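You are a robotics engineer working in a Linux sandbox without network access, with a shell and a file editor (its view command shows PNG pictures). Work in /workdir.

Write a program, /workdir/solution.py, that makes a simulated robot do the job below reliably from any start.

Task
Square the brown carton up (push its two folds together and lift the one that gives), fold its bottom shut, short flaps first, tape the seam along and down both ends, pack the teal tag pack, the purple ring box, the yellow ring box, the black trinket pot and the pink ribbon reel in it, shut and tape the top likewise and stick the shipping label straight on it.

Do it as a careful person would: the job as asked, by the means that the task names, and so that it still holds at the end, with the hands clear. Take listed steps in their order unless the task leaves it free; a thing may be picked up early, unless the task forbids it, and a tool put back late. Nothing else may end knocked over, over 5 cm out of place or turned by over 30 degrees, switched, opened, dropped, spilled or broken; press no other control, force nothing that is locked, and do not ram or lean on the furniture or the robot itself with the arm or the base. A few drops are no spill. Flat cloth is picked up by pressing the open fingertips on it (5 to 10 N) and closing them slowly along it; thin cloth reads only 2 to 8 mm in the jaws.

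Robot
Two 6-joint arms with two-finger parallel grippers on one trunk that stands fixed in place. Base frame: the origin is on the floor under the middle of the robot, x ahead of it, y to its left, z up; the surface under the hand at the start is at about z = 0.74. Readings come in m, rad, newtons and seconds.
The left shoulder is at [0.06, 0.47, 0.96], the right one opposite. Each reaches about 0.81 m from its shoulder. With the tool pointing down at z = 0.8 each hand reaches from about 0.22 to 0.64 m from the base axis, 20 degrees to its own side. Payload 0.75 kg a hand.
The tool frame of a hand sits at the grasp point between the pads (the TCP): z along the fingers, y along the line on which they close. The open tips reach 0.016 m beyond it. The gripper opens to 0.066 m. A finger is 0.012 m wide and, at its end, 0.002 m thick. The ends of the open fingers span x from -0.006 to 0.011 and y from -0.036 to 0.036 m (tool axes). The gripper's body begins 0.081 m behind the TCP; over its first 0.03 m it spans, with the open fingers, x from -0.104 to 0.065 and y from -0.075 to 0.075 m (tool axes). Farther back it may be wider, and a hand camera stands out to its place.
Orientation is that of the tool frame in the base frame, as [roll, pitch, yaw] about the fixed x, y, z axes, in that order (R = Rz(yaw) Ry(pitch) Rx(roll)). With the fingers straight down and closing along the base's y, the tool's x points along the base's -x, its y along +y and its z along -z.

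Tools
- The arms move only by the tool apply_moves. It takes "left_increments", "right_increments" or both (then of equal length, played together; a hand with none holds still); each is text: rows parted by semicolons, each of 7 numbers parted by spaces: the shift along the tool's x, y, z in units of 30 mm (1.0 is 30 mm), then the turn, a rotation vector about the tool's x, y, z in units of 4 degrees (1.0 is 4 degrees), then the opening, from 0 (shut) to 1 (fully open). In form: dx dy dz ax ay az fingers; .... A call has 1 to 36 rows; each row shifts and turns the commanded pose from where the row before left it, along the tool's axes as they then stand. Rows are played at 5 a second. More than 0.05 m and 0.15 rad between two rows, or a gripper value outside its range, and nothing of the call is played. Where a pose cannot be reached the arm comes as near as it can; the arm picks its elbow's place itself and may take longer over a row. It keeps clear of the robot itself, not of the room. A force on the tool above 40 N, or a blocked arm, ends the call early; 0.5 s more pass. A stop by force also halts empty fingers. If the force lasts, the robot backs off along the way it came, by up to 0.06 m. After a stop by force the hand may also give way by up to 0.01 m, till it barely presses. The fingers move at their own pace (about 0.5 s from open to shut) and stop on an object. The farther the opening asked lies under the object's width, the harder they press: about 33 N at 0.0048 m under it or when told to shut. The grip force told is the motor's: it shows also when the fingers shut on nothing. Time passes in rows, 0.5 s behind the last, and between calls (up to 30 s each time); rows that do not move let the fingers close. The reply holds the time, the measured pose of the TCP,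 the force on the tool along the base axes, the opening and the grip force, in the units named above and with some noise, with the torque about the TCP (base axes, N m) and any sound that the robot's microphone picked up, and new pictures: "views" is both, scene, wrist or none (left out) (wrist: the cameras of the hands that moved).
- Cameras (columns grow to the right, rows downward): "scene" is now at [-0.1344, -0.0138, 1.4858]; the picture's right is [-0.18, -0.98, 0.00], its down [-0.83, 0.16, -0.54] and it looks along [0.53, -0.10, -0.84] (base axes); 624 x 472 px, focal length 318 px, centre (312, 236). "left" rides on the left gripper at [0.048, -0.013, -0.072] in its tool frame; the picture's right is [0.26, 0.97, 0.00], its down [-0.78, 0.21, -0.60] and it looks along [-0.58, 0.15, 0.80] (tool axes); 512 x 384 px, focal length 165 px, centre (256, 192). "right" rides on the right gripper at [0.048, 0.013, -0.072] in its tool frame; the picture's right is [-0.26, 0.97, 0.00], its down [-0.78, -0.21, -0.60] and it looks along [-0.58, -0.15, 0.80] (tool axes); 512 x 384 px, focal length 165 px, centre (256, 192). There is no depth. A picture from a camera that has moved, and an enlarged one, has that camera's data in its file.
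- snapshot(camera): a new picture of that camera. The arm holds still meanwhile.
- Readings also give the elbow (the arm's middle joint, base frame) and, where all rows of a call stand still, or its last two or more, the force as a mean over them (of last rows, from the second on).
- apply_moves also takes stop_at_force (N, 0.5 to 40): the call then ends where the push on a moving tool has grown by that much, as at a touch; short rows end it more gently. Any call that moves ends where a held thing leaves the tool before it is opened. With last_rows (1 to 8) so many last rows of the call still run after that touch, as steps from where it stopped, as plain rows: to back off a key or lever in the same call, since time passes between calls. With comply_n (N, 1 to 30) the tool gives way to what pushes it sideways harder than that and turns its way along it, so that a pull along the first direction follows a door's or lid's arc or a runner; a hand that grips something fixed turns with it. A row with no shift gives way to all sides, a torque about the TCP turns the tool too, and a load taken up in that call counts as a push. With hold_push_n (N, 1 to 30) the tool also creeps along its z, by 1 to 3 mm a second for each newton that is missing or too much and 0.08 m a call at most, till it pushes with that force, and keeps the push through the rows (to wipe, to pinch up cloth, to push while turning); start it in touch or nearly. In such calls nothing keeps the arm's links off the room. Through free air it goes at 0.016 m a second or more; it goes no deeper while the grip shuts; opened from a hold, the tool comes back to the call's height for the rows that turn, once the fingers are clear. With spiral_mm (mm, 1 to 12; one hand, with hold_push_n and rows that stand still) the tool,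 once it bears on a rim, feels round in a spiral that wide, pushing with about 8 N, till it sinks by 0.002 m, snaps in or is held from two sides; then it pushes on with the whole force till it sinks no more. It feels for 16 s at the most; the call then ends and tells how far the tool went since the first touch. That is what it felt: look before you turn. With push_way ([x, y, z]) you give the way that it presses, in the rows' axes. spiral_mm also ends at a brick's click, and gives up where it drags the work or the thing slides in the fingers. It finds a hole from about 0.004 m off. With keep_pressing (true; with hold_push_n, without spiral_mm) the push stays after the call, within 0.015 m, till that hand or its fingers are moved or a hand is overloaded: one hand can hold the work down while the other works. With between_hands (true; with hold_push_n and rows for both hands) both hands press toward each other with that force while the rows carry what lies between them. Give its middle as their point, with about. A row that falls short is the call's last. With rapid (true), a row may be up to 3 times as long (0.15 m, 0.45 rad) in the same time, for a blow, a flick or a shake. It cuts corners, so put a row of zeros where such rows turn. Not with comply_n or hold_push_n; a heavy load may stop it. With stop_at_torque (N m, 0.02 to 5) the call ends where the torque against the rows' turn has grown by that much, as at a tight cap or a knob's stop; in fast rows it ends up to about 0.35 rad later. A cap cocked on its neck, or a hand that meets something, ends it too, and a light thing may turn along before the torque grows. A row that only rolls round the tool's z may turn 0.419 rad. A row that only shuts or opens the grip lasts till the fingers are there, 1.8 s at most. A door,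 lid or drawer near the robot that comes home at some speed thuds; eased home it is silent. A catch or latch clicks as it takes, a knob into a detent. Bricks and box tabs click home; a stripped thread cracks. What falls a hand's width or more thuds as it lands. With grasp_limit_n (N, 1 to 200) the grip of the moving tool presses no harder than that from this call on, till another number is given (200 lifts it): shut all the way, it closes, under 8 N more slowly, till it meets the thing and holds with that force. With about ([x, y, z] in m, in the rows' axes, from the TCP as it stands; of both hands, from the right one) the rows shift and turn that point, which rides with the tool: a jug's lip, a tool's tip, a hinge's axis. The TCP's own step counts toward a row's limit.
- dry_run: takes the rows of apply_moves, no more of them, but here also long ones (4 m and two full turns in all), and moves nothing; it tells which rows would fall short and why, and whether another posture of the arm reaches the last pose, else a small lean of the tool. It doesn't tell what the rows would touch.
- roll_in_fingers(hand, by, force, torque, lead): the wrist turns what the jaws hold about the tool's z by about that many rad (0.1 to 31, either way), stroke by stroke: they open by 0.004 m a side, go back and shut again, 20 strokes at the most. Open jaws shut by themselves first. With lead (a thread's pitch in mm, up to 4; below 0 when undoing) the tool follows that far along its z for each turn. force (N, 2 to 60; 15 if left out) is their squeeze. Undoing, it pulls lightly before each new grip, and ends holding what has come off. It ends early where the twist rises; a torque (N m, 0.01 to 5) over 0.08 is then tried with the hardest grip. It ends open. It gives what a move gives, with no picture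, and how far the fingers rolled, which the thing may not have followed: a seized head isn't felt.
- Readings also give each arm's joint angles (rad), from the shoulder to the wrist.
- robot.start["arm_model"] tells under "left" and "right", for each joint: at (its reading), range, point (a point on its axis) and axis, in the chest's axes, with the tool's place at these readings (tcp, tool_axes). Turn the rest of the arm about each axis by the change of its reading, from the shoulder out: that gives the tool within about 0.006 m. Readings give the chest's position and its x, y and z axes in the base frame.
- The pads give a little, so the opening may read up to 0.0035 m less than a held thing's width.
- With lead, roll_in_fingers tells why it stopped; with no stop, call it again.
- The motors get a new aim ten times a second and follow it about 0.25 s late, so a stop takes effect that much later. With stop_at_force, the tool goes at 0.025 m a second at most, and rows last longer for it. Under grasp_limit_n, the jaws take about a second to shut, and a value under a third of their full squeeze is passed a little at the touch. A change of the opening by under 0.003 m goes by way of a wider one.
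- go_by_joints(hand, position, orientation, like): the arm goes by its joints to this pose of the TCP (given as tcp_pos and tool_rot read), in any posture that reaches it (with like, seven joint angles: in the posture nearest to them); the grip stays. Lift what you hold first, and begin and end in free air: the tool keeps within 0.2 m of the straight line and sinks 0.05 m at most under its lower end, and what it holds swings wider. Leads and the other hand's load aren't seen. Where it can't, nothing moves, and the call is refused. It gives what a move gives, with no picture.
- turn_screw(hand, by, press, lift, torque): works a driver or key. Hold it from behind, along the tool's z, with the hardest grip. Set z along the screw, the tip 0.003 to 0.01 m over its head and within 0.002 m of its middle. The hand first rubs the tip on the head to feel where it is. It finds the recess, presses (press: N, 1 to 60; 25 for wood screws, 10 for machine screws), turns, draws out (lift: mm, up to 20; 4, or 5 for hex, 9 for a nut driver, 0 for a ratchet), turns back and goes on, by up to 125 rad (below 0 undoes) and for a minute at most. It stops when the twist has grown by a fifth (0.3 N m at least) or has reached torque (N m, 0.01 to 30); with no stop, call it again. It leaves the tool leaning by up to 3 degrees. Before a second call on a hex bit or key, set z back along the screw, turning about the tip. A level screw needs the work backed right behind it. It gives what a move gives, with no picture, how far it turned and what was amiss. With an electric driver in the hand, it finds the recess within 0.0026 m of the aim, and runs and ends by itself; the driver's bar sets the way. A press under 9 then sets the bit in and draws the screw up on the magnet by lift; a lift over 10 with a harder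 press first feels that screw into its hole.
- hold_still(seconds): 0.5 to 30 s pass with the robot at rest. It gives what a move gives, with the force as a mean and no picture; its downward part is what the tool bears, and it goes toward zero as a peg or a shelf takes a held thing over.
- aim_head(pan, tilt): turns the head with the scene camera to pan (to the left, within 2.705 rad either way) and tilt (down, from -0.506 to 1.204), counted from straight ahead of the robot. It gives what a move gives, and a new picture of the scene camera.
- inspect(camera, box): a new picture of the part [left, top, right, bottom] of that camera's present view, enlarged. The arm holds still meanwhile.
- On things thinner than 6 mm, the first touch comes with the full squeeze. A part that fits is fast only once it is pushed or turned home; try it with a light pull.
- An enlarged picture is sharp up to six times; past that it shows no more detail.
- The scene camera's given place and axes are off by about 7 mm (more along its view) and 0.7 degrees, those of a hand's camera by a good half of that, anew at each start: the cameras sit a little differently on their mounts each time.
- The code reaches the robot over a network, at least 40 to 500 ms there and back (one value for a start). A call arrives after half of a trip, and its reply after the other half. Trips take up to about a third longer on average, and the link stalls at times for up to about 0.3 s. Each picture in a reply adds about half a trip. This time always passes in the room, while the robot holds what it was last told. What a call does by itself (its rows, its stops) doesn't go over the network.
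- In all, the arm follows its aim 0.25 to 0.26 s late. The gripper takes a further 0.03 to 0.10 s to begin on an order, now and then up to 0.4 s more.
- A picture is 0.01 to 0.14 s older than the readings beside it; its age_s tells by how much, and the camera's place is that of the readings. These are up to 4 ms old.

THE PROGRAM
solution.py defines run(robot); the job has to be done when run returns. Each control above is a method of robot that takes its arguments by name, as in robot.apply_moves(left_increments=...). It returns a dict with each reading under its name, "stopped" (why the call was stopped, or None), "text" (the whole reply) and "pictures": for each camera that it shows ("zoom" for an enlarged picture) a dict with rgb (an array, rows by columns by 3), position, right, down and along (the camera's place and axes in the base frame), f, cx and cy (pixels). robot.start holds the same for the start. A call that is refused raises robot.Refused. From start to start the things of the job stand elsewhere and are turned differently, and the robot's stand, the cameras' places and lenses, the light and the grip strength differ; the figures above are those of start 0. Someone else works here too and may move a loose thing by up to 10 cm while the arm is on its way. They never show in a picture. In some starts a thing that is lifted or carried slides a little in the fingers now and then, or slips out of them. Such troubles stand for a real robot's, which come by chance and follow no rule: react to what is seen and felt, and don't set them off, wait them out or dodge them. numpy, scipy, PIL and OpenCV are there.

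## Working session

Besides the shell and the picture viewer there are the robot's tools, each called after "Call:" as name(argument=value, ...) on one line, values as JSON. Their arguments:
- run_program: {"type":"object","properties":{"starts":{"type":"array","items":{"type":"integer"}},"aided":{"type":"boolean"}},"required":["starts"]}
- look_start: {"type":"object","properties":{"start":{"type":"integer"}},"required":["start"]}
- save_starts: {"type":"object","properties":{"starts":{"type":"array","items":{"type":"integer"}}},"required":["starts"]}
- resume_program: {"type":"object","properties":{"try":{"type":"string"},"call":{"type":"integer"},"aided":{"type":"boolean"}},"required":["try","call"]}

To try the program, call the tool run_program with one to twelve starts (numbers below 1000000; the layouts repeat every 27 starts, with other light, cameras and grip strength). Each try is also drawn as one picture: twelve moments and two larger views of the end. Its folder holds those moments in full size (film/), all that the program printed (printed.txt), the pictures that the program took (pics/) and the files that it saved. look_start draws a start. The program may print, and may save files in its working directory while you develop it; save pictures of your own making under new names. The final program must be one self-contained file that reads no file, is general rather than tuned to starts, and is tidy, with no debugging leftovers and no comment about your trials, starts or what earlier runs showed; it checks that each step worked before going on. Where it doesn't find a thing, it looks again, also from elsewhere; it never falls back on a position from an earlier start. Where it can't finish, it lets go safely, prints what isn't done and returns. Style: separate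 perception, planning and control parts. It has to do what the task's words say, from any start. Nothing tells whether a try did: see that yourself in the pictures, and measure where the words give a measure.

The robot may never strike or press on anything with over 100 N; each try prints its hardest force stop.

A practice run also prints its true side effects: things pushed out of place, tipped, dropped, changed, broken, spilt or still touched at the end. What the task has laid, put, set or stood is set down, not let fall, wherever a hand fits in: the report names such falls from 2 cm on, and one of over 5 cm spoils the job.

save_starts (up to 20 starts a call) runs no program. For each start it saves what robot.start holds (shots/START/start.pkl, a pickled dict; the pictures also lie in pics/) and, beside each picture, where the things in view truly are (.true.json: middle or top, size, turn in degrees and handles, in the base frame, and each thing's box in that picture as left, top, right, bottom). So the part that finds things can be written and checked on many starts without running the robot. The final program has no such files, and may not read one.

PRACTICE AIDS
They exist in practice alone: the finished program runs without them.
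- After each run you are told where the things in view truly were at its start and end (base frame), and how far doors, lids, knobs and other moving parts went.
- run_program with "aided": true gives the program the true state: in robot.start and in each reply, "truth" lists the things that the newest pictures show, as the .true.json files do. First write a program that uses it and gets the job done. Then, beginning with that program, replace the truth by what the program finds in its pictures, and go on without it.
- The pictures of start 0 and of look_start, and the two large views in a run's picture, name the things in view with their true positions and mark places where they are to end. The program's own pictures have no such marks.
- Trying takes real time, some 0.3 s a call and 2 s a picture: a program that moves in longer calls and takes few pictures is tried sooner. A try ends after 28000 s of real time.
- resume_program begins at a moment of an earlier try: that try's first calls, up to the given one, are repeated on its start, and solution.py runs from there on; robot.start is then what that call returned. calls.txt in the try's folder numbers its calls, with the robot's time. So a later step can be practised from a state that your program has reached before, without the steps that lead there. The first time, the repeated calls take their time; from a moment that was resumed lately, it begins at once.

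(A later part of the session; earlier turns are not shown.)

```bash
cd /workdir; sed -n 420,921p src/p_job.py
```

```text
        return False

    def crease_short_flaps(self):
        """Fold the short flaps far in, so that they stay half shut."""
        d, mouth = self.driver, self.carton.mouth
        starts = both(lambda hand: -40) if self.carton.stance == 'upright' else {'left': 0, 'right': min(0, self.carton.far)}

        def push(hand, angle, out=0.0, up=0.0):
            lean = np.interp(angle, (0, 60, 135), vec(32, 23, 15) + 6 * self.places.stretch if hand == 'left' else (32, 23, 21))
            return short_flap_push(mouth, hand, angle, 1, lean, out, up)

        d.glide(both(lambda hand: [push(hand, starts[hand], 0.028, 0.05).shifted(back * (Z + SIDE[hand] * Y)) for back in (0.05, 0)]), opening=SHUT)
        self.confirm_carton()
        d.go(both(lambda hand: push(hand, starts[hand], 0.028)))
        d.move(both(lambda hand: [push(hand, angle) for angle in (starts[hand], 0, 20, 40, 60, 80, 100, 115, 127)]), speed=0.08, rest=45)
        self.show('creased')  # DEV
        self.creased = max(d.left.lag, d.right.lag) < 0.02
        d.move(both(lambda hand: [push(hand, angle) for angle in (105, 85, 65, 45)]), speed=0.08)
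        d.go(both(lambda hand: push(hand, 20, up=0.055)))
        self.carton = self.carton.but(near=62, far=62)
        self.clear_off()

    def fold(self):
        """Shut the short flaps, then the long ones, and leave the left hand holding them down."""
        d, carton, mouth = self.driver, self.carton, self.carton.mouth
        self.creased = False
        starts = both(lambda hand: min(55, getattr(carton, hand) - 12))
        outside = both(lambda hand: [long_flap_push(mouth, hand, starts[hand], 0.04, 0.09), long_flap_push(mouth, hand, starts[hand], 0.03)])

        def close(hand, force):
            d.move({hand: [long_flap_push(mouth, hand, angle) for angle in np.linspace(starts[hand], 82, 8)]}, speed=0.06)
            d.move({hand: long_flap_push(mouth, hand, 90)}, speed=0.06, push={hand: -force * Z})
            self.show('closed', [hand])  # DEV
            if d.arms[hand].lag > 0.015:
                raise Trouble('the %s flap does not go down' % hand)

        if carton.left < 35:
            d.glide({'left': outside['left'], 'right': [wedge(mouth, 0.11), wedge(mouth, 0.06)]}, opening=OPEN)
            self.confirm_carton()
            d.go({'left': outside['left'][1], 'right': wedge(mouth, 0.035)})
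            d.move({'right': (wedge(mouth, -0.003), 0.06)}, speed=0.04)
            for up, opening in ((-0.005, 0.06), (-0.016, 0.053), (-0.028, 0.047)):
                d.move({'right': (wedge(mouth, up), opening)}, speed=0.03, rest=1, push={'right': -8 * Z})
            self.show('wedged', ['right'])  # DEV
            if d.right.pose.p[2] > d.right.aim.p[2]:
                raise Trouble('the short flaps do not go down')
            close('left', 14)
            d.grip('right', 0.02)
            d.go({'right': wedge(mouth, 0.1)})
        else:
            d.glide({'left': outside['left']}, opening=OPEN)
            self.confirm_carton()
            close('left', 14)
        self.carton = carton.but(left=90, near=95, far=95)
        d.glide({'right': outside['right']}, opening=OPEN)
        d.go({'right': outside['right'][1]})
        close('right', 12)
        self.carton = self.carton.but(right=90)
        d.go({'left': [long_flap_push(mouth, 'left', 70), long_flap_push(mouth, 'left', 45), long_flap_push(mouth, 'left', 35, up=0.035),
                       long_flap_push(mouth, 'left', 35, up=0.035).shifted(-0.07 * X)]})
        d.glide({'left': d.left.nearest(straddle(mouth, 0.07))})
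        self.bear_down(straddle(mouth, 0))
        d.go({'right': long_flap_push(mouth, 'right', 90, 0.05, 0.06)})
        self.park(['right'])
        self.show('straddled', ['left'])  # DEV
        picture = self.eyes.zoom(mouth.p, 0.2)
        self.carton = carton_now(picture, self.carton.but(shear=90))
        self.told(self.carton, 0)  # DEV
        if d.left.lag > 0.012 or find_carton(picture, [self.carton], 0.005, 0.02)[0].right < 75:
            raise Trouble('the long flaps do not stay shut')

    def bear_down(self, pose):
        """Hold the carton down with the left hand."""
        self.driver.move({'left': pose}, speed=0.06)
        self.driver.move({'left': pose}, push={'left': -22 * Z})

    def take_gun(self):
        """Pick the gun up by its handle, loosely at first, so that it sinks against the hand and can slip no further."""
        d, model = self.driver, ARMS['right']
        self.gun_stowed = False
        for _ in range(4):
            seen = self.see(GUN, self.gun.p, 0.12, ['right'])
            self.gun, q = seen, gun_pick(seen)
            high = model.carried(q, vec(-0.02, 0, 0.13))
            d.glide({'right': [np.r_[high[:4], max(high[4], 0.3), high[5]], high, model.carried(q, vec(-0.01, 0, 0.05))]}, opening=OPEN)
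            now, quality = GUN.find(self.eyes.look('right'), self.gun.p, 0.12)
            if quality < 0.4 or now.gap(self.gun)[0] < 0.012 and now.gap(self.gun)[1] < rad(8):
                d.glide({'right': q}, speed=0.06)
                if 0.018 < d.grip('right', SHUT, grasp_limit_n=9) < 0.027:
                    break
                d.grip('right', OPEN, grasp_limit_n=200)
            self.clear_off(['right'])
        else:
            raise Trouble('the tape gun cannot be gripped')
        self.roller = Roller(d, self.eyes)
        d.glide({'right': [model.carried(q, up * Z) for up in (0.06, 0.12)]}, speed=0.05)
        d.grip('right', SHUT, grasp_limit_n=200)
        d.call('hold_still', seconds=1)
        self.roller.hold = self.roller.look()

    def put_gun_back(self, aside=0 * Z):
        d, model = self.driver, ARMS['right']
        if d.right.width > 0.015:
            self.gun, self.gun_aside = self.gun.shifted(aside - self.gun_aside), aside
            q = gun_pick(self.gun @ Pose(-GUN_CREEP * X))
            if d.right.aim.gap(model.tool(q))[0] > 0.16:
                if self.carton.mouth.local(d.right.aim.at(self.roller.hold.p))[1] > -0.1:
                    self.roller.lift_off()
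                self.clear_off(['left'])
                ready = model.solve(self.roller.tool_for(gun_ready(self.carton.mouth)))
                d.glide({'right': [model.carried((d.right.posture + ready) / 2, 0.05 * (X + Z)), ready, model.carried(q, 0.17 * Z)]})
            d.glide({'right': model.carried(q, 0.1 * Z)})
            d.glide({'right': [model.carried(q, up * Z) for up in (0.05, 0.001)]}, speed=0.04)
            self.show('gun down', ['right'])  # DEV
            if d.right.pose.gap(model.tool(q))[0] > 0.025:
                raise Trouble('the tape gun does not go down on the table')
            self.gun_stowed = d.right.width > 0.015
        self.roller = None
        d.right.carry()
        d.grip('right', 0.05, grasp_limit_n=200)
        self.clear_off()

    def stow_gun(self):
        """If the tape gun has been dropped, lay it back in its place. Says whether it's there already."""
        if self.gun_stowed:
            return True
        d, home, gun = self.driver, self.gun.shifted(-self.gun_aside), self.see_fallen_gun()
        self.gun, self.gun_aside = home, np.zeros(3)
        shift, angle = (gun @ GUN_LYING.inv()).gap(home)
        print('  stow', round(shift, 3), round(deg(angle)), T('red tape gun'))  # DEV
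        self.gun_stowed = shift < 0.025 and angle < rad(12)
        if not self.gun_stowed:
            q, poses = gun_fetch(gun, home, BASE_PLATE + self.carton.figure)
            d.glide({'right': [ARMS['right'].carried(q, 0.1 * Z), q]}, opening=OPEN)
            d.go({'right': poses[1]}, speed=0.06)
            if not 0.018 < d.grip('right', SHUT, grasp_limit_n=10) < 0.027:
                raise Trouble('the tape gun is not in the fingers')
            self.fetching(poses)  # DEV
            d.move({'right': poses[2:]}, speed=0.08, rest=1)
            d.grip('right', OPEN, grasp_limit_n=200)
            self.clear_off(['right'])
        return self.gun_stowed

    def see_fallen_gun(self):
        centre = vec(0.52, -0.4, TABLE)
        for picture in self.views(centre, 0.36):
            gun, quality = fallen_gun(picture, centre, 0.4)
            if quality > 0.36:
                handle = gun.at(HANDLE_MIDDLE)
                gun, quality = fallen_gun(self.eyes.zoom(gun.at(HUB), 0.22), handle, 0.07)
                if quality > 0.42:
                    return gun
        raise Trouble('the tape gun is not to be seen')

    def tape(self):
        """Lay one strip up the far end, along the seam and down the near end, and cut it there.

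        Tape is heard to rip off the roll as it's laid, but for a strip's beginning; where it isn't, the roller presses harder.
        """
        d, model, mouth = self.driver, ARMS['right'], self.carton.mouth
        self.take_gun()
        roller = self.roller
        d.glide({'right': [model.carried(gun_pick(self.gun), 0.17 * Z), model.solve(roller.tool_for(gun_ready(mouth)))]})
        self.mark('gun')  # DEV

        def fly(spots):
            for spot in spots:
                roller.roll(gun_pose(mouth, *spot))

        def lay(spots, force, boosts=(1, 1.15, 1.3)):
            for spot in spots:
                any(roller.press(gun_pose(mouth, *spot), boost * mouth.R @ force) for boost in boosts)

        beyond = gun_pose(mouth, 0.145, 0.025, 20)
        d.go({'right': [roller.tool_for(gun) for gun in (beyond.shifted(vec(0, -0.1, 0.01)), beyond, gun_pose(mouth, 0.14, -0.02, 12))]})
        fly([(0.138, -0.044, 5), (0.128, *UP_FAR_END[0][1:])])
        lay(UP_FAR_END[:1], -5.5 * X, [1])
        lay(UP_FAR_END[1:], -6 * X)
        mouth = mouth.shifted(roller.depth)
        fly(ROUND_FAR_CORNER)
        lay(ALONG_SEAM[:2], -6.5 * Z)
        d.go({'left': [straddle(mouth, 0.05), straddle(mouth, 0.07).shifted(vec(-0.03, 0.12, 0))]})
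        self.park(['left'])
        lay(ALONG_SEAM[2:5], -6.5 * Z)
        d.glide({'left': [top_pin(mouth, 0.12).shifted(0.15 * Y), top_pin(mouth, 0.07).shifted(0.05 * Y)]})
        d.go({'left': top_pin(mouth, 0.02)})
        self.bear_down(top_pin(mouth, 0))
        lay(ALONG_SEAM[5:], -6.5 * Z)
        self.mark('edge')  # DEV
        fly(ROUND_NEAR_CORNER)
        lay(DOWN_NEAR_END, 6 * X)
        x, z, _ = DOWN_NEAR_END[-1]
        any('snap' in roller.roll(gun_pose(mouth, x, z, lean), mouth.R @ (4 * X)) for lean in (47, 41, 36, 32))
        roller.roll(gun_pose(mouth, x - 0.02, z, 45))
        d.go({'right': roller.tool_for(gun_pose(mouth, -0.165, -0.02, 52))}, speed=0.05)
        self.put_gun_back()
        self.carton = self.carton.but(left=90, right=90)

    def is_taped(self):
        """Look for the tape on the seam and the near end, and with the right hand's camera on the far end."""
        mouth = self.carton.mouth
        picture = self.eyes.zoom(mouth.at(0, 0, -0.02), 0.13)
        shares = {name: tape_share(picture, mouth, name) for name in ('seam', 'near end')}
        self.driver.glide({'right': [far_end_view(mouth).shifted(vec(-0.04, -0.06, 0.08)), far_end_view(mouth)]}, opening=OPEN)
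        shares['far end'] = tape_share(self.eyes.look('right'), mouth, 'far end')
        self.clear_off(['right'])
        print('  shares', shares)  # DEV
        bare = [name for name, share in shares.items() if share < 0.85]
        if bare:
            print('The tape has gaps on the %s.' % ' and the '.join(bare))
        return not bare

    # ---- Turning the carton over and packing it ----

    def turn_over(self):
        if not self.stow_gun():
            return False
        shut = self.carton.but(left=90, near=90, right=90, far=90)
        stances = [shut.but(stance='upended'), shut.but(stance='on end'), Carton('upright', shut.x, shut.y, shut.yaw)]
        carton = self.see_carton(*(other for other in stances if other.stance != shut.stance))
        if carton.stance == 'upright':
            return True
        if carton.stance == 'upended':
            self.carry(stances[1], 0 * Z, -50, 60, 0.06)
        else:
            self.carry(stances[2], vec(-0.025, 0, 0.03), -65, 52, 0.03)
        return False

    def carry(self, goal, spot, pitch, lean, lift):
        """Clasp the carton at a spot off its middle and set it on the closing place, pitched away to its next stance if the goal has that."""
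        d, goal = self.driver, goal.at(self.places.closing[goal.stance])
        start, end = (Pose(carton.walls.p, carton.place.R) for carton in (self.carton, goal))
        swing = 0 if goal.stance == self.carton.stance else 90

        def hands(frame, share, gap=0.0):
            return both(lambda hand: clasp(frame @ Pose(turn(Y, rad(share * swing)) @ spot), hand, pitch + share * swing, gap, lean))

        def aloft(share):
            between = start.toward(end, share)
            return hands(Pose((*between.p[:2], start.p[2] + lift), between.R), share)

        beside = hands(start, 0, 0.04)
        way = both(lambda hand: [aloft(share)[hand] for share in np.linspace(0, 1, 7)])
        d.glide(both(lambda hand: [ARMS[hand].start_for([beside[hand].shifted(up * (Z + 0.5 * SIDE[hand] * Y)), *way[hand]]) for up in (0.1, 0)]),
                opening=OPEN)
        self.confirm_carton()
        press = both(lambda hand: -7 * SIDE[hand] * start.R[:, 1])
        d.go(hands(start, 0, 0.012))
        d.move(hands(start, 0), speed=0.04)
        d.move(hands(start, 0), push=press, rest=1)
        d.move(aloft(0), push=press, speed=0.08)
        d.move(way, push=press)
        self.carton = goal
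        d.move(hands(end.shifted(0.002 * Z), 1), push=press, speed=0.06, rest=1)
        d.go(hands(end, 1, 0.03), speed=0.08)
        d.go({hand: pose.shifted(0.12 * Z) for hand, pose in hands(end, 1, 0.05).items()})
        self.clear_off()

    def open_top(self):
        carton = self.see_carton()
        if max(carton.near, carton.far) > -15 and carton.is_at(self.closing, 0.025, 8):
            self.spread_short_flaps()
        elif max(carton.near, carton.far) > -15:
            self.pinch()
            self.set_down(self.closing, 0.006)
        elif max(carton.left, carton.right) > -38:
            self.pinch()
            self.splay(self.places.packing, left=106)
        else:
            return True
        return False

    def spread_short_flaps(self):
        d, mouth = self.driver, self.carton.mouth.shifted(-0.002 * Z)

        def push(hand, angle, out=0.0, up=0.0):
            return short_flap_push(mouth, hand, angle, -1, 24 + 5 * self.places.stretch * (hand == 'left'), out, up)

        d.glide(both(lambda hand: push(hand, 0, -0.017, 0.065)), opening=SHUT)
        self.confirm_carton()
        d.go(both(lambda hand: push(hand, 0, -0.017)))
        d.move(both(lambda hand: [push(hand, angle) for angle in (0, -20, -40, -60, -75)]), speed=0.08, rest=5)
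        d.move(both(lambda hand: [push(hand, angle) for angle in (-55, -35, -15)]), speed=0.08)
        d.go(both(lambda hand: push(hand, 0, up=0.075)))
        self.carton = self.carton.but(near=-28, far=-32)
        self.clear_off()

    def pack(self, good):
        """The right hand packs; what it cannot take from where it stands, the left hand sets before it."""
        frame = self.see_good(good)
        carton = self.see_carton()
        if not carton.is_at(self.places.packing, 0.03, 10):
            self.pinch()
            self.set_down(self.places.packing, 0.006)
            return False
        lean = math.copysign(15, SLOTS[good.name][1])
        pick = best_pick('right', good, frame, {lean: way_into(carton, good, lean)}, self.obstacles(good))
        if pick:
            return self.put_in(good, *pick)
        if not self.move_good(good, self.places.relays) and not self.make_room(good):
            raise Trouble('no hand can get at the %s' % good.name)
        return False

    def see_good(self, good):
        self.goods[good.name] = self.see(good, self.goods[good.name].p, 0.13)
        return self.goods[good.name]

    def others(self, good):
        return [other for other in GOODS if other is not good and other.name in self.goods]

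    def surroundings(self, but=None):
        """The goods, the label's feeder and the robot's own base."""
        return sum((other.body.placed(self.goods[other.name]) for other in self.others(but)), BASE_PLATE + FEEDER.placed(self.label))

    def obstacles(self, good):
        return self.surroundings(good) + self.carton.figure

    def make_room(self, good):
        """Set one of the good's nearest neighbours on a spare spot. Says whether that was done."""
        frame = self.goods[good.name]
        for other in sorted(self.others(good), key=lambda other: self.see_good(other).gap(frame)[0])[:2]:
            obstacles = self.obstacles(other)
            spots = [spot for spot in self.places.spare if spot.gap(frame)[0] > 0.1]
            if self.move_good(other, sorted(spots, key=lambda spot: -obstacles.distance(other.body.placed(spot).lines[:, 0]))):
                return True
        return False

    def move_good(self, good, spots):
        """With the left hand, set the good on the first of the spots that is free. Says whether that was done."""
        d, frame, obstacles = self.driver, self.goods[good.name], self.obstacles(good)
        for spot in spots:
            ways = ways_down(good, spot, obstacles) if spot.gap(frame)[0] > 0.02 else {}
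            pick = best_pick('left', good, frame, ways, obstacles)
            if not pick and not best_pick('left', good, frame, ways, FEEDER.placed(self.label)):
                pick = best_pick('left', good, frame, ways, obstacles, cants=(7, -7, 13, -13))
            if pick:
                grip, way = pick
                self.take('left', good, grip, way)
                d.go({'left': way[:2]})
                self.check_grip()
                d.move({'left': way[2]}, speed=0.05)
                self.let_go(spot, OPEN)
                d.go({'left': way[0]})
                self.clear_off(['left'])
                return True
        return False

    def take(self, hand, good, grip, then):
        """Grip the good, after a last look from just over it, and draw it up."""
        d, model, frame = self.driver, ARMS[hand], self.goods[good.name]
        q = model.start_for([over(grip, 0.09), grip, *then])
        d.glide({hand: [model.carried(q, 0.08 * Z), q]}, opening=good.opening)
        d.go({hand: over(grip, 0.05)})
        seen_twice = self.doubted is not None and self.doubted.gap(frame)[0] < 0.005
        if not good.is_at(self.eyes.look(hand), frame, 0.012, 0.3 if seen_twice else good.plain_fit):
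            self.doubted = frame
            raise Trouble('the %s is no longer where it was seen' % good.name)
        d.go({hand: grip}, speed=0.06)
        d.grip(hand, SHUT)
        self.held = hand, good, grip
        self.check_grip()
        d.go({hand: over(grip, 0.09)})
        self.check_grip()

    def is_gripped(self):
        hand, good, _ = self.held
        return -0.007 < self.driver.arms[hand].width - good.width < 0.003

    def check_grip(self):
        if not self.is_gripped():
            raise Trouble('the %s is not in the fingers' % self.held[1].name)

    def let_go(self, frame, opening):
        hand, good, _ = self.held
        self.goods[good.name], self.held = frame, None
        self.driver.grip(hand, opening)

    def put_good_back(self):
        """Set the held good down where it was taken; if it has slipped out, it's to be looked for under the hand."""
        d, (hand, good, grip) = self.driver, self.held
        arm = d.arms[hand]
        print('  BACK', hand, good.name, arm.width, arm.pose, T(good.name))  # DEV
        if arm.width < 0.01:
            return self.let_go(level(*arm.pose.p[:2], 0), good.opening)
        if np.linalg.norm((arm.aim.p - grip.p)[:2]) > 0.03:
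            d.go({hand: arm.aim.shifted(max(0, (0.95 if hand == 'right' else 0.86) - arm.aim.p[2]) * Z)})
            d.glide({hand: arm.nearest(over(grip, 0.09))})
        d.move({hand: grip}, speed=0.06)
        self.let_go(self.goods[good.name], OPEN)

    def put_in(self, good, grip, way):
        d, model = self.driver, ARMS['right']
        self.take('right', good, grip, [])
        d.glide({'right': [model.carried(d.right.posture, (way[0].p[2] - d.right.aim.p[2]) * Z), model.start_for(way)]})
        d.go({'right': way[1]})
        self.check_grip()
        d.move({'right': way[2:]}, speed=0.05)
        self.show('set', ['right'])  # DEV
        slot = self.carton.place @ Pose((*SLOTS[good.name][:2], 0.008))
        self.let_go(slot, d.right.width + 0.009)
        d.go({'right': way[1]})
        inside = good.is_at(self.eyes.look('right'), slot, 0.025, 0.28)
        d.go({'right': way[0]})
        self.park(['right'])
        if not inside:
            raise Trouble('the %s is not seen in the carton' % good.name)
        del self.goods[good.name]
        return True

    # ---- The label ----

    def stick_label(self):
        carton = self.see_carton()
        goal = carton.mouth @ LABEL_SPOT
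        label, quality = LABEL.find(self.eyes.zoom(goal.p, 0.15), goal.p, 0.05, lambda point: goal.p[2])
        if self.peeled:
            self.driver.glide({'left': ARMS['left'].start_for([label_held(goal, 36, up=0.1), label_held(goal, 0)])})
            self.lay_label()
        elif quality > 0.4 and self.pressed:
            askew = abs(deg(wrap(label.yaw - goal.yaw, math.pi)))
            print('The label lies %.0f degrees askew, %.0f mm from its spot.' % (askew, 1000 * label.gap(goal)[0]))
            return askew < 8
        elif quality > 0.4:
            self.press_label(Pose(label.p, goal.R))
        elif not carton.is_at(self.closing, 0.04, 15):
            self.carry(carton, 0 * Z, -10, 60, 0.02)
        else:
            self.take_label()
            self.lay_label()
        return False

    def take_label(self):
        """Pinch the end that stands out from the feeder and draw the label off."""
        d = self.driver
        label = self.label = self.see(LABEL, self.label.p, 0.12)
        grip = label_nip(label)
        course = [*(grip.backed(0.07).shifted(up * Z) for up in (0.1, 0.03)), grip, label_held(self.carton.mouth @ LABEL_SPOT, 0)]
        d.glide({'left': ARMS['left'].chain(course)[:2]}, opening=0.024)
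        d.go({'left': grip.backed(0.055).shifted(-0.01 * Z)})
        now, quality = LABEL.find(self.eyes.zoom(label.p, 0.1), label.p, 0.02, lambda point: label.p[2])
        if quality < 0.3 or now.gap(label)[0] > 0.012:
            raise Trouble('the label is no longer where it was seen')
        d.go({'left': grip.backed(0.03).shifted(-0.008 * Z)}, speed=0.06)
        d.go({'left': grip}, speed=0.04)
        self.show('at label', ['left'])  # DEV
        d.move({'left': [(label_nip(label, 0, 0.002), 0.01), (label_held(label, 0), SHUT)]}, speed=0.03, rest=3)
        self.show('pinched', ['left']); print('  ', T('shipping label'))  # DEV
        self.peeled = True
        d.go({'left': [label_nip(label, 0.02, 0.018), label_nip(label, 0.04, 0.07), label_nip(label, 0.1, 0.12)]}, speed=0.05)
        now, quality = LABEL.find(self.eyes.zoom(label.p, 0.1), label.p, 0.02, lambda point: label.p[2])
        if quality > 0.6 and now.gap(label)[0] < 0.008:
            self.peeled = False
            raise Trouble('the label is still on the feeder')

    def lay_label(self):
        """Lay the label down from its far edge on, and draw the fingers from under it while the other hand holds it."""
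        d, goal = self.driver, self.carton.mouth @ LABEL_SPOT
        d.go({'left': label_held(goal, 36, up=0.05)})
        d.glide({'right': label_press(goal, 0.05, 0.13).shifted(-0.06 * Y)}, opening=0.04)
        self.confirm_carton()
        self.snap('hanging')  # DEV
        d.go({'left': label_held(goal, 36, up=0.012)}, speed=0.06)
        d.move({'left': [label_held(goal, droop, 37 - droop / 2) for droop in (34, 26, 18, 10, 2)]}, speed=0.03, rest=1)
        self.snap('laid')  # DEV
        d.go({'right': label_press(goal, 0.035, 0.02)})
        d.move({'right': label_press(goal, 0.035)}, speed=0.04)
        d.move({'right': label_press(goal, 0.035)}, push={'right': -8 * Z}, rest=2)
        self.peeled = False
        opened = d.left.aim.shifted(0.006 * d.left.aim.R[:, 1])
        d.move({'left': (opened, 0.012)}, speed=0.02, rest=2)
        self.snap('opened')  # DEV
        d.go({'left': [opened.shifted(goal.R @ vec(-back, 0, up)) for back, up in ((0.024, 0.002), (0.04, 0.025), (0.05, 0.06))]}, speed=0.04)
        self.snap('withdrawn')  # DEV
        self.clear_off(['left'])
        self.press_label(goal)

    def press_label(self, label):
        """Dab the label down all over; rubbing would drag the carton along."""
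        d = self.driver
        if not d.right.push.any():
            d.glide({'right': [label_press(label, 0.046, up) for up in (0.12, 0.05)]})
        for opening, along in ((0.02, np.linspace(0.046, -0.046, 5)), (0.054, np.linspace(-0.046, 0.046, 5))):
            for x in along:
                d.go({'right': [d.right.aim.shifted(0.012 * Z), (label_press(label, x, 0.012), opening)]}, rest=1)
                d.move({'right': label_press(label, x)}, speed=0.04)
                d.move({'right': label_press(label, x)}, push={'right': -8 * Z}, rest=1)
            self.snap('pressed')  # DEV
        d.go({'right': d.right.aim.shifted(0.02 * Z)})
        self.pressed = True
        self.clear_off()


def run(robot):
    job = Job(robot)
    steps = job.steps()
    for k, (name, step, rounds) in enumerate(steps):
        if not job.persist(step, rounds):
            print('Not done: %s.' % '; '.join(name for name, _, _ in steps[k:]))
            break
    else:
        print('The carton is packed, taped and labelled.')
    job.withdraw()
```

```bash
cd /workdir; cat src/m_plan.py src/n_gun.py
```

```text
# ======================================================================================
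# Planning: where the hands have to be (angles in degrees)
# ======================================================================================

SIDE = {'left': 1, 'right': -1}
TIP = 0.016  # from the TCP to the finger tips
MIRROR = {'right': vec(1, 1, 1, 1, 1, 1), 'left': vec(-1, 1, 1, -1, 1, -1)}
BASE_PLATE = Figure.block(vec(-0.3, -1, 0.5), vec(0.178, 1, 0.833))
PARKED = vec(-0.25, -0.70, 2.25, 0, 1.5, -0.25)
SURVEY = [vec(0.70, 0.30, 1.55, 0.0, 1.05, 0.15), vec(0.90, 0.35, 1.60, -0.83, 1.40, -0.05),
          vec(1.28, 0.08, 1.95, -0.80, 1.35, 0.72), vec(1.33, -0.10, 2.10, -0.90, 1.12, 2.30),
          vec(0.55, -0.22, 2.36, -0.80, 0.45, 0.90), vec(-0.07, -0.62, 2.44, 0.78, 1.10, -0.30)]


def leaning(lean, toward, roll):
    """Tool axes with the fingers leaning from straight down toward a bearing; unrolled, they close in that plane."""
    way = heading(rad(toward))
    fingers = way * sin(lean) - Z * cos(lean)
    return tool_axes(fingers, turn(fingers, rad(roll)) @ (way * cos(lean) + Z * sin(lean)))


def tip_at(point, axes, x=0.0025, y=0.0):
    """The tool pose that puts the spot (x, y) of the finger tips at the point."""
    return Pose(point - axes @ vec(x, y, TIP), axes)


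def lowest_at(point, axes, opening=SHUT):
    """The tool pose that puts the lowest edge of the finger tips at the point."""
    return Pose(point - axes @ lowest_spot(axes, opening), axes)


def lowest_spot(axes, opening=SHUT):
    corners = np.array([(x, side * (opening / 2 + 0.002), TIP) for x in (-0.006, 0.008) for side in (-1, 1)])
    heights = corners @ axes[2]
    return corners[heights < heights.min() + 0.001].mean(0)


def hand_outline(opening):
    """Points on the fingers, the rail and the two cameras, in the tool's frame."""
    fingers = [(x * (0.008 + 0.021 * t), side * (opening / 2 + thick * (0.002 + 0.024 * t)), TIP - 0.068 * t)
               for t in np.linspace(0, 1, 8) for x in (-1, 0, 1) for side in (-1, 1) for thick in (0, 1)]
    blocks = (((-0.025, 0.025), (-0.076, 0.076), (-0.1, -0.075)), ((-0.12, -0.07), (-0.021, 0.021), (-0.135, -0.093)),
              ((0.04, 0.062), (-0.022, 0.022), (-0.097, -0.072)))
    lattices = [np.meshgrid(*(np.linspace(low, high, 2 + int((high - low) / 0.014)) for low, high in block)) for block in blocks]
    return np.concatenate([fingers, *(np.stack(lattice, -1).reshape(-1, 3) for lattice in lattices)])


def roomiest(hand, options, obstacles, opening, poses_for):
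    """The first option whose poses the hand takes with room to spare, and a merit of 1; failing that, the best one and less."""
    model, outline = ARMS[hand], hand_outline(opening)

    def merit(poses):
        ease = max((model.ease(q, poses) for q in model.postures(poses[0])), default=-1)
        return min(1, ease / 0.08, obstacles.distance(np.concatenate([pose.at(outline) for pose in poses])) / 0.01)

    return max(((option, merit(poses_for(*option))) for option in options), key=lambda result: result[1])


class Places:
    """Where the work is done: clear of the board on the left, yet in reach of the left hand."""

    def __init__(self, board):
        edge = min(board.at(BOARD_HALF * (a, b, 0))[1] for a in (-1, 1) for b in (-1, 1))
        self.stretch = np.interp(edge, (-0.054, -0.005), (1.4, 0))  # how much the left hand's spots have to come toward it
        self.flat = level(0.445 - 0.006 * self.stretch, min(-0.06, edge - 0.145 + 0.003 * self.stretch), rad(-90))
        self.slide = vec(0.445 + np.clip(edge - 0.035, -0.05, 0) - self.flat.p[0], min(0, edge - 0.205 - self.flat.p[1]), 0)  # gives the left hand room to lean over
        self.closing = {stance: level(x, min(-0.10, edge - 0.097), 0) for stance, x in (('upended', 0.365), ('on end', 0.375), ('upright', 0.385))}
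        self.shearing = self.closing['upended'].shifted(0.045 * X)
        self.relays = [level(x, min(-0.02, edge - 0.05), 0) for x in (0.32, 0.39)]
        self.spare = [level(*board.at(x, y, 0)[:2], 0, TABLE + BOARD_HEIGHT) for x in (-0.06, 0, 0.06) for y in (-0.085, -0.03, 0.03, 0.085)]
        self.packing = level(0.365, self.relays[0].p[1] - 0.237, 0)

    def is_laid_out(self, sheet):
        """Whether the lying carton has its middle and its right fold at the work place."""
        return all(np.linalg.norm(sheet.at(x * X) - self.flat.at(x * X)) < reach for x, reach in ((0, 0.02), (0.26, 0.025)))

    def gun_shift(self, gun):
        """How far the tape gun has to be moved to let the right hand work at the right fold."""
        fold = self.flat.at(0.3, -0.015, 0)
        return next((-aside * Y for aside in (0, 0.03) if np.linalg.norm(gun.p - aside * Y - fold) > 0.105), -0.05 * Y)


# ---- The lying carton. `sheet` is its place: x toward the right fold, y toward the top flaps. ----

def drag_spot(x):
    """A spot on the upper face."""
    return vec(x, 0, np.interp(x, (-0.1, -0.06, 0.11), (0.0072, 0.0085, 0.012)))


def drag_pose(sheet, hand, x, lean, up=0.0):
    return lowest_at(sheet.at(drag_spot(x)) + up * Z, leaning(lean, -60 * SIDE[hand], -90 * (hand == 'left')))


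def drag_holds(start, goal, obstacles):
    """For each hand that can drag the carton from the start to the goal, where and with what lean it does."""
    holds = {}
    for hand, spots, leans in (('left', (-0.06, -0.08, -0.095), (28, 36, 44, 22)), ('right', (0.11,), (15, 25, 35))):
        hold, merit = roomiest(hand, itertools.product(spots, leans), obstacles, SHUT,
                               lambda x, lean: [drag_pose(sheet, hand, x, lean, up) for sheet in (start, goal) for up in (0.12, 0)])
        if merit > 0.65:
            holds[hand] = hold
    return holds


WALL_PINS = [(-0.025, 0.008, 48), (-0.035, 0.008, 48), (-0.095, 0.004, 36), (-0.095, -0.003, 30)]  # x, y and lean


def wall_pin(sheet, x, y, lean, up=0.0):
    """The left hand on the upper left wall."""
    return sheet @ lowest_at(drag_spot(x) + vec(0, y, up), leaning(lean, 25, -90), 0.04)


def flap_scoop(sheet, radius, angle=0, up=0.0, x=0.015):
    """The right hand's lower finger under the upper left flap, on an arc about its crease."""
    return sheet @ tip_at(vec(x, -0.045 - radius * cos(angle), 0.006 + radius * sin(angle) + up), leaning(45, 102, 0), y=-OPEN / 2)


def flap_pin(sheet, y, up):
    """The left hand on the lower flap, under the bent one."""
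    return sheet @ lowest_at(vec(-0.04, y, 0.003 + up), leaning(40, 60, -90))


def fold_scoop(sheet, radius, angle=0, up=0.0, lean=None):
    """The right hand's lower finger under the right fold, on an arc about the crease that it hinges on."""
    axes = leaning(min(55, 32 + angle / 2) if lean is None else lean, 180, 0)
    return sheet @ tip_at(vec(0.11 + radius * cos(angle), -0.04, 0.003 + radius * sin(angle) + up), axes, y=-OPEN / 2)


def left_fold_push(sheet, shear, gap=0.0, up=0.0):
    """The left hand's shut fingers against the left fold, leaning away as the wall comes up."""
    share = np.interp(shear, (30, 60), (0, 1))
    return sheet @ lowest_at(vec(-0.112 - gap, -0.015, 0.002 + up), turn(X, rad(12 - 10 * share)) @ leaning(14 + 21 * share, 0, -90))


def right_fold_push(sheet, shear, gap=0.0):
    """The right hand's fingers against the right fold, reaching a little below it."""
    axes = leaning(max(0, 10 - shear / 6), 180, 90)
    fold = vec(0.113 + 2 * HALF_WIDTH * cos(shear) + gap, -0.015, 0.005 + 2 * HALF_WIDTH * sin(shear))
    return sheet @ Pose(fold - axes @ vec(0.0144, 0, -0.002), axes)


def tipped(carton, tilt):
    """The mouth of the lying carton when it's tilted up about its far edge."""
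    return carton.mouth.turned(carton.place.R[:, 0], -rad(tilt), carton.place.at(0, 0.12, 0))


def raising(carton, place):
    """The mouth's frames on the way from lying to hanging 0.03 m over the place."""
    frames, start = [], carton.walls.p
    for share in np.linspace(0.2, 1, 5):
        mouth = tipped(carton, 15 + 75 * share).turned(Z, wrap(place.yaw - carton.walls.yaw) * math.sin(1.2 * share) / math.sin(1.2))
        middle = start + (place.p - start) * vec(share, share ** 3, 0) - 0.02 * math.sin(math.pi * share) * Y
        frames.append(mouth.shifted((middle - mouth.at(-MOUTH.p)) * (1, 1, 0) + min(0.03, 0.05 * share) * Z))
    return frames


# ---- The standing carton. `mouth` is its frame amid the upper creases. ----

def flap_grip(carton, hand, splay, lean=None):
    """The hand pinching its side's long flap, which is splayed outward; the fingers lean as much or as given."""
    side = SIDE[hand]
    slant, along = (0, 0) if hand == 'right' else (0, -0.04) if carton.stance == 'upright' else (12, -0.02)
    flap, back = (vec(0, side * sin(angle), cos(angle)) for angle in (splay, splay if lean is None else lean))
    crease = side * (HALF_WIDTH * heading(rad(carton.shear)) + CARD / 2 * Y) + along * X
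    return carton.mouth @ Pose(crease + 0.046 * flap, tool_axes(X * sin(slant) - back * cos(slant), np.cross(back, X)))


def short_flap_push(mouth, hand, angle, face, lean, out=0.0, up=0.0):
    """Shut finger tips on the near (left hand) or the far short flap; face is 1 for its outside, -1 for its inside."""
    end = -SIDE[hand]
    past = np.interp(angle, (20, 60, 90), (0.017, 0.003, 0.001)) if face > 0 else 0  # so that the finger's side meets the flap's middle
    spot = vec(end * (0.111 + out - 0.055 * sin(angle) + face * 0.005 * cos(angle)), end * past,
               up + 0.055 * cos(angle) + face * 0.005 * sin(angle))
    return mouth @ tip_at(spot, tool_axes(vec(0, end * sin(lean), -cos(lean)), -end * X), x=0.001)


def long_flap_push(mouth, hand, angle, out=0.0, up=0.0):
    """Open finger tips on the outside of the hand's long flap."""
    side = SIDE[hand]
    spot = vec(0, side * (0.0755 + out - 0.058 * sin(angle) + 0.004 * cos(angle)), up + 0.058 * cos(angle) + 0.004 * sin(angle))
    return mouth @ tip_at(spot, leaning(np.interp(angle, (55, 90), (70, 52)), -90 * side, -90), x=0.004)


def wedge(mouth, up):
    """The right hand between the edges of the short flaps, in the half that the left flap doesn't cover."""
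    return mouth @ tip_at(vec(0, -0.035, up), leaning(10, 90, 90))


def straddle(mouth, up):
    """The left hand with a finger on each long flap, near the robot's end."""
    return mouth @ lowest_at(vec(-0.075, 0, 0.005 + up), leaning(45, -45, -90), OPEN)


def top_pin(mouth, up):
    """The left hand on the left flap, beside the tape."""
    return mouth @ lowest_at(vec(0.05, 0.045, 0.004 + up), leaning(58, -90, -90), OPEN)


def far_end_view(mouth):
    """The right hand behind the carton, its camera facing the far end."""
    return mouth @ Pose((0.17, -0.05, 0.035), leaning(20, 45, 180))


def clasp(middle, hand, pitch, gap=0.0, lean=60):
    """Open finger tips on a long wall, turned about the line through both hands."""
    side = SIDE[hand]
    return middle @ tip_at(side * (0.0785 + gap) * Y, leaning(lean, -90 * side, -90), x=0.008).turned(Y, rad(pitch), 0 * Z)


# ---- The tape gun ----

GUN_WEIGHT, GUN_CENTRE = 5.0, vec(-0.125, 0.045, 0)
GUN_CREEP = 0.007  # how far it slides forward in the fingers between being lifted and laid down


def gun_pick(gun):
    """The right arm's posture for gripping the lying gun's handle, with the big camera over the handle's end."""
    model = ARMS['right']
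    options = []
    for slope, askew in itertools.product(range(52, 72), (0, 2, -2)):
        grip = Pose((-0.188, 0.033, 0.003), turn(Z, rad(askew)) @ tool_axes(vec(cos(slope), 0, -sin(slope)), -Y))
        options += [(min(model.margin(q), 0.5) - 0.002 * slope - 0.08 * abs(askew) + 0.05 * (q[4] > 0), q)
                    for q in model.postures(gun @ GUN_LYING @ grip) if model.margin(q) > 0]
    if not options:
        raise Trouble('the tape gun is out of reach')
    return max(options, key=lambda option: option[0])[1]


def gun_fetch(gun, home, obstacles):
    """How the right hand takes the fallen gun by the handle's end, lets it hang and lays it on its plate at home.

    The gun pivots in the fingers meanwhile. Returns the first posture and the poses, of which the second is the grip.
    """
    model, end = ARMS['right'], HANDLE_MIDDLE - 0.015 * X
    across, obstacles = unit(gun.R[:, 1] * (1, 1, 0)), obstacles + GUN_WHOLE.placed(gun)
    spot = np.maximum(gun.at(end), (-1, -1, TABLE + 0.022))
    out = (gun.at(end * Y) - model.shoulder) * (1, 1, 0)
    top = vec(*(model.shoulder + unit(out) * np.clip(np.linalg.norm(out), 0.3, 0.48))[:2], TABLE + 0.3)

    def laying(goal, slope, side):
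        point = goal.turned(goal.R[:, 1], rad(slope), goal.at(0.005, 0, -0.029)).at(end) - min(0.07, 0.002 * slope) * goal.R[:, 0]
        return Pose(point, turn(goal.R[:, 1], -rad(min(35, slope))) @ tool_axes(-Z, side * goal.R[:, 1]))

    options = []
    for side, lean in itertools.product((1, -1), range(-50, 51, 10)):
        hanging = Pose(top, tool_axes(-Z, side * across))
        grip = Pose(spot, turn(across, rad(lean)) @ hanging.R)
        points = grip.at(hand_outline(OPEN))
        room = min(obstacles.distance(points), points[:, 2].min() - TABLE + 0.005)
        rise = [Pose(spot + (top - spot) * (1 - cos(a), 1 - cos(a), sin(a)), grip.toward(hanging, a / 90).R) for a in (15, 30, 50, 70, 90)]
        for askew, about in itertools.product((0, 25, -25), (-math.pi, math.pi)) if room > 0.003 else []:
            goal = home.turned(Z, rad(askew)) @ GUN_LYING
            yaw, ready = about + wrap(bearing(goal.R[:, 1]) - bearing(across) - about), laying(goal, 95, side).shifted(0.03 * Z)
            swing = [Pose(top + (vec(min(0.52, ready.p[0]), ready.p[1], top[2]) - top) * share, turn(Z, yaw * share) @ hanging.R)
                     for share in np.linspace(0.125, 1, 8)]
            poses = [grip.backed(0.08), grip, *rise, *swing, ready, *(laying(goal, slope, side) for slope in (95, 80, 65, 50, 35, 20, 8, 0))]
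            if model.reaches(poses):
                postures = model.chain(poses)
                bend = min(0.3, *(abs(q[4]) for q in postures))
                options.append((min(room, 0.01) + 0.05 * bend - 0.0001 * (abs(lean) + 3 * abs(askew) + 5 * abs(yaw)), postures[0], poses))
    if not options:
        raise Trouble('the tape gun lies out of reach')
    return max(options, key=lambda option: option[0])[1:]


def gun_pose(mouth, x, z, lean):
    """The gun over the seam with its roller at (x, z), its handle leaning from upright toward the robot."""
    forward, axis = vec(sin(lean), 0, -cos(lean)), -Y
    return mouth @ Pose((x, 0, z), np.column_stack([forward, np.cross(axis, forward), axis]))


def gun_ready(mouth):
    """Where the gun waits, over and to the right of the carton."""
    return gun_pose(mouth, 0.08, 0.06, 20).shifted(-0.17 * Y)


# A strip's course, as (x, z, lean): the roller presses at each spot on a face, and goes round the corners in the air.
UP_FAR_END = [(0.1245, z, 3) for z in (-0.048, -0.03, -0.012)]
ROUND_FAR_CORNER = [(0.129, -0.006, 10), (0.128, 0.024, 17), (0.101, 0.023, 17)]
ALONG_SEAM = [(x, 0.0155, np.interp(x, (-0.105, -0.02, 0.04, 0.1), (50, 32, 21, 16)))
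              for x in (0.102, 0.064, 0.026, -0.012, -0.05, -0.076, -0.1)]
ROUND_NEAR_CORNER = [(-0.11, 0.022, 51), (-0.134, 0.016, 54), (-0.13, -0.011, 56)]
DOWN_NEAR_END = [(-0.1245, z, 56) for z in (-0.012, -0.03, -0.048)]


# ---- The goods ----

# In the carton: x, y, and the tilt toward the end wall that keeps the gripper's body inside.
SLOTS = {'teal tag pack': (0.0, 0.027, 0), 'purple ring box': (-0.058, 0.038, 9), 'yellow ring box': (-0.054, -0.041, 6),
         'black trinket pot': (0.058, 0.038, 9), 'pink ribbon reel': (0.042, -0.042, 4)}


def nip(frame, good, lean, cant=0):
    """The hand on a good, leaning toward the frame's y, with the big camera on the upper side; canted, one finger is the lower."""
    height = max(good.height - 0.016, 0.008 + 0.008 * sin(abs(lean)), 0.005 + 0.03 * sin(abs(cant)))
    return frame @ tip_at(height * Z, turn(Y, rad(cant)) @ leaning(abs(lean), math.copysign(90, lean), -90), x=0.001)


def over(grip, distance):
    """Where the hand comes from for a grip: from straight above, or along its fingers if they lean much."""
    return grip.backed(distance) if grip.R[2, 2] > -cos(20) else grip.shifted(distance * Z)


def best_pick(hand, good, frame, ways, obstacles, cants=(0,)):
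    """The roomiest grip on the good from which the hand can go on by one of {lean: poses}: (grip, poses), or None."""
    outline, options = hand_outline(good.opening), []
    for lean, way in ways.items():
        for angle, cant in itertools.product(good.turns, cants) if ARMS[hand].reaches(way) else []:
            grip = nip(frame.turned(Z, rad(angle)), good, lean, cant)
            poses = [over(grip, distance) for distance in (0.09, 0.06, 0.04, 0.02, 0)]
            points = np.concatenate([pose.at(outline) for pose in poses])
            room = min(obstacles.distance(points), points[:, 2].min() - TABLE + 0.005) if ARMS[hand].reaches(poses) else 0
            if room > 0.003:
                options.append((min(room, 0.014) - 0.0001 * abs(lean) - 0.0003 * abs(cant) - 0.002 * grip.gap(way[-1])[1], grip, way))
    return max(options, key=lambda option: option[0])[1:] if options else None


def ways_down(good, spot, obstacles):
    """For each lean with which the left hand has room to set the good on the spot, its poses on the way down."""
    if obstacles.distance(good.body.placed(spot).lines[:, 0]) < 0.015:
        return {}
    ways = {lean: [over(nip(spot, good, lean), distance) for distance in (0.09, 0.02, 0)] for lean in (-17, -25, -38, -50)}
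    return {lean: way for lean, way in ways.items() if obstacles.distance(way[-1].at(hand_outline(OPEN))) > 0.003}


def way_into(carton, good, lean):
    """The right hand's poses from over the carton down to the good's slot in it."""
    x, y, tilt = SLOTS[good.name]
    slot = carton.place @ Pose((x, y, 0.011 + 0.025 * sin(tilt)), turn(Y, -np.sign(x) * rad(tilt)))
    rise = carton.place.R @ vec(-0.2 * np.sign(x), -0.08 * np.sign(y), 1)
    return [nip(slot, good, lean).shifted(up * rise) for up in (0.18, 0.06, 0.03, 0)]


# ---- The label. Its frame is amid its face, with x along it; it bends at each third of its length. ----

LABEL_SPOT = Pose((0, 0.028, CARD))  # from the mouth
LABEL_BITE = 0.013


def label_nip(label, back=0.0, up=0.0, tilt=20):
    """The left hand's fingers over and under the label's near edge, coming from the left."""
    axes = leaning(90 - tilt, 0, 0)
    return label @ tip_at(vec(LABEL_BITE - LABEL_LENGTH / 2 - back, 0, up), turn(axes[:, 1], -rad(38)) @ axes, x=0.001)


def label_held(label, droop, tilt=20, up=0.0):
    """The left hand holding the label so that its far edge is in place and its free part slopes down to that."""
    free, held = 2 * LABEL_LENGTH / 3, LABEL_LENGTH / 3 - LABEL_BITE
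    return label_nip(label, free * (cos(droop) - 1) + held * (cos(tilt) - 1), free * sin(droop) + held * sin(tilt) + up, tilt)


def label_press(label, x, up=0.0):
    """The right hand's finger tips side by side across the label."""
    return label @ lowest_at(vec(x, 0, up), leaning(12, 0, -90))


class Roller:
    """Guides the roller of the tape gun in the right hand.

    Pressed, the gun gives in the fingers and the arm trails, so the hand's camera checks on it after every move.
    """

    def __init__(self, driver, eyes):
        self.driver, self.eyes, self.arm = driver, eyes, driver.right
        self.hold = GUN_HELD  # the gun's frame in the tool's, when it touches nothing
        self.give = np.zeros(3)  # how far the pressed roller has given way from there
        self.trim = np.zeros(3)  # how far the arm trails its aim at the roller
        self.depth = np.zeros(3)  # how far the face that it presses on lies from where it's expected
        self.arm.carry(GUN_WEIGHT, self.hold.at(GUN_CENTRE), self.hold.p)

    def look(self):
        """The gun's frame in the tool's."""
        for _ in range(2):
            seen, quality = gun_in_hand(self.eyes.look('right'), self.arm.pose)
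            self.quality = quality  # DEV
            if quality > 0.42 and 0.018 < self.arm.width < 0.028:
                return seen
        raise Trouble('the tape gun does not sit right in the hand')

    def tool_for(self, gun):
        return gun.shifted(self.trim + self.depth) @ self.hold.shifted(self.give).inv()

    def roll(self, gun, force=0 * Z):
        """Take the gun to a pose, pressing its roller on with the force. Returns the sounds that it made."""
        self.give, self.depth = self.give * force.any(), self.depth * force.any()
        self.driver.move({'right': self.tool_for(gun)}, speed=0.04, push={'right': force})
        seen = self.look()
        miss = self.arm.aim.at(seen.p) - self.arm.pose.at(seen.p) - self.trim
        if force.any():
            way = unit(force)
            self.give = seen.p - self.hold.p
            self.depth = way * np.clip((self.arm.pose.at(seen.p) - gun.p) @ way, -0.008, 0.008)
            miss -= way * (miss @ way)
        else:
            self.hold = seen
        self.trim = np.clip(self.trim + 0.7 * miss, -0.015, 0.015)
        self.told_roll(gun, force, seen)  # DEV
        return self.driver.heard

    def press(self, gun, force):
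        """Press until tape is heard to come off the roll, which is returned, or until the gun gives no further."""
        for _ in range(4):
            given = self.give
            if 'rip' in self.roll(gun, force):
                return True
            if np.linalg.norm(self.give - given) < 0.003:
                break
        return False

    def lift_off(self):
        """Draw the gun off what it presses on, and out to the right."""
        away = -0.015 * unit(self.arm.push) if self.arm.push.any() else 0 * Z
        free = self.arm.aim.shifted(self.arm.aim.R @ self.give + away)
        self.give, self.depth = np.zeros((2, 3))
        self.driver.go({'right': [free, free.shifted(vec(0, -0.14, 0.04))]}, speed=0.05)
```

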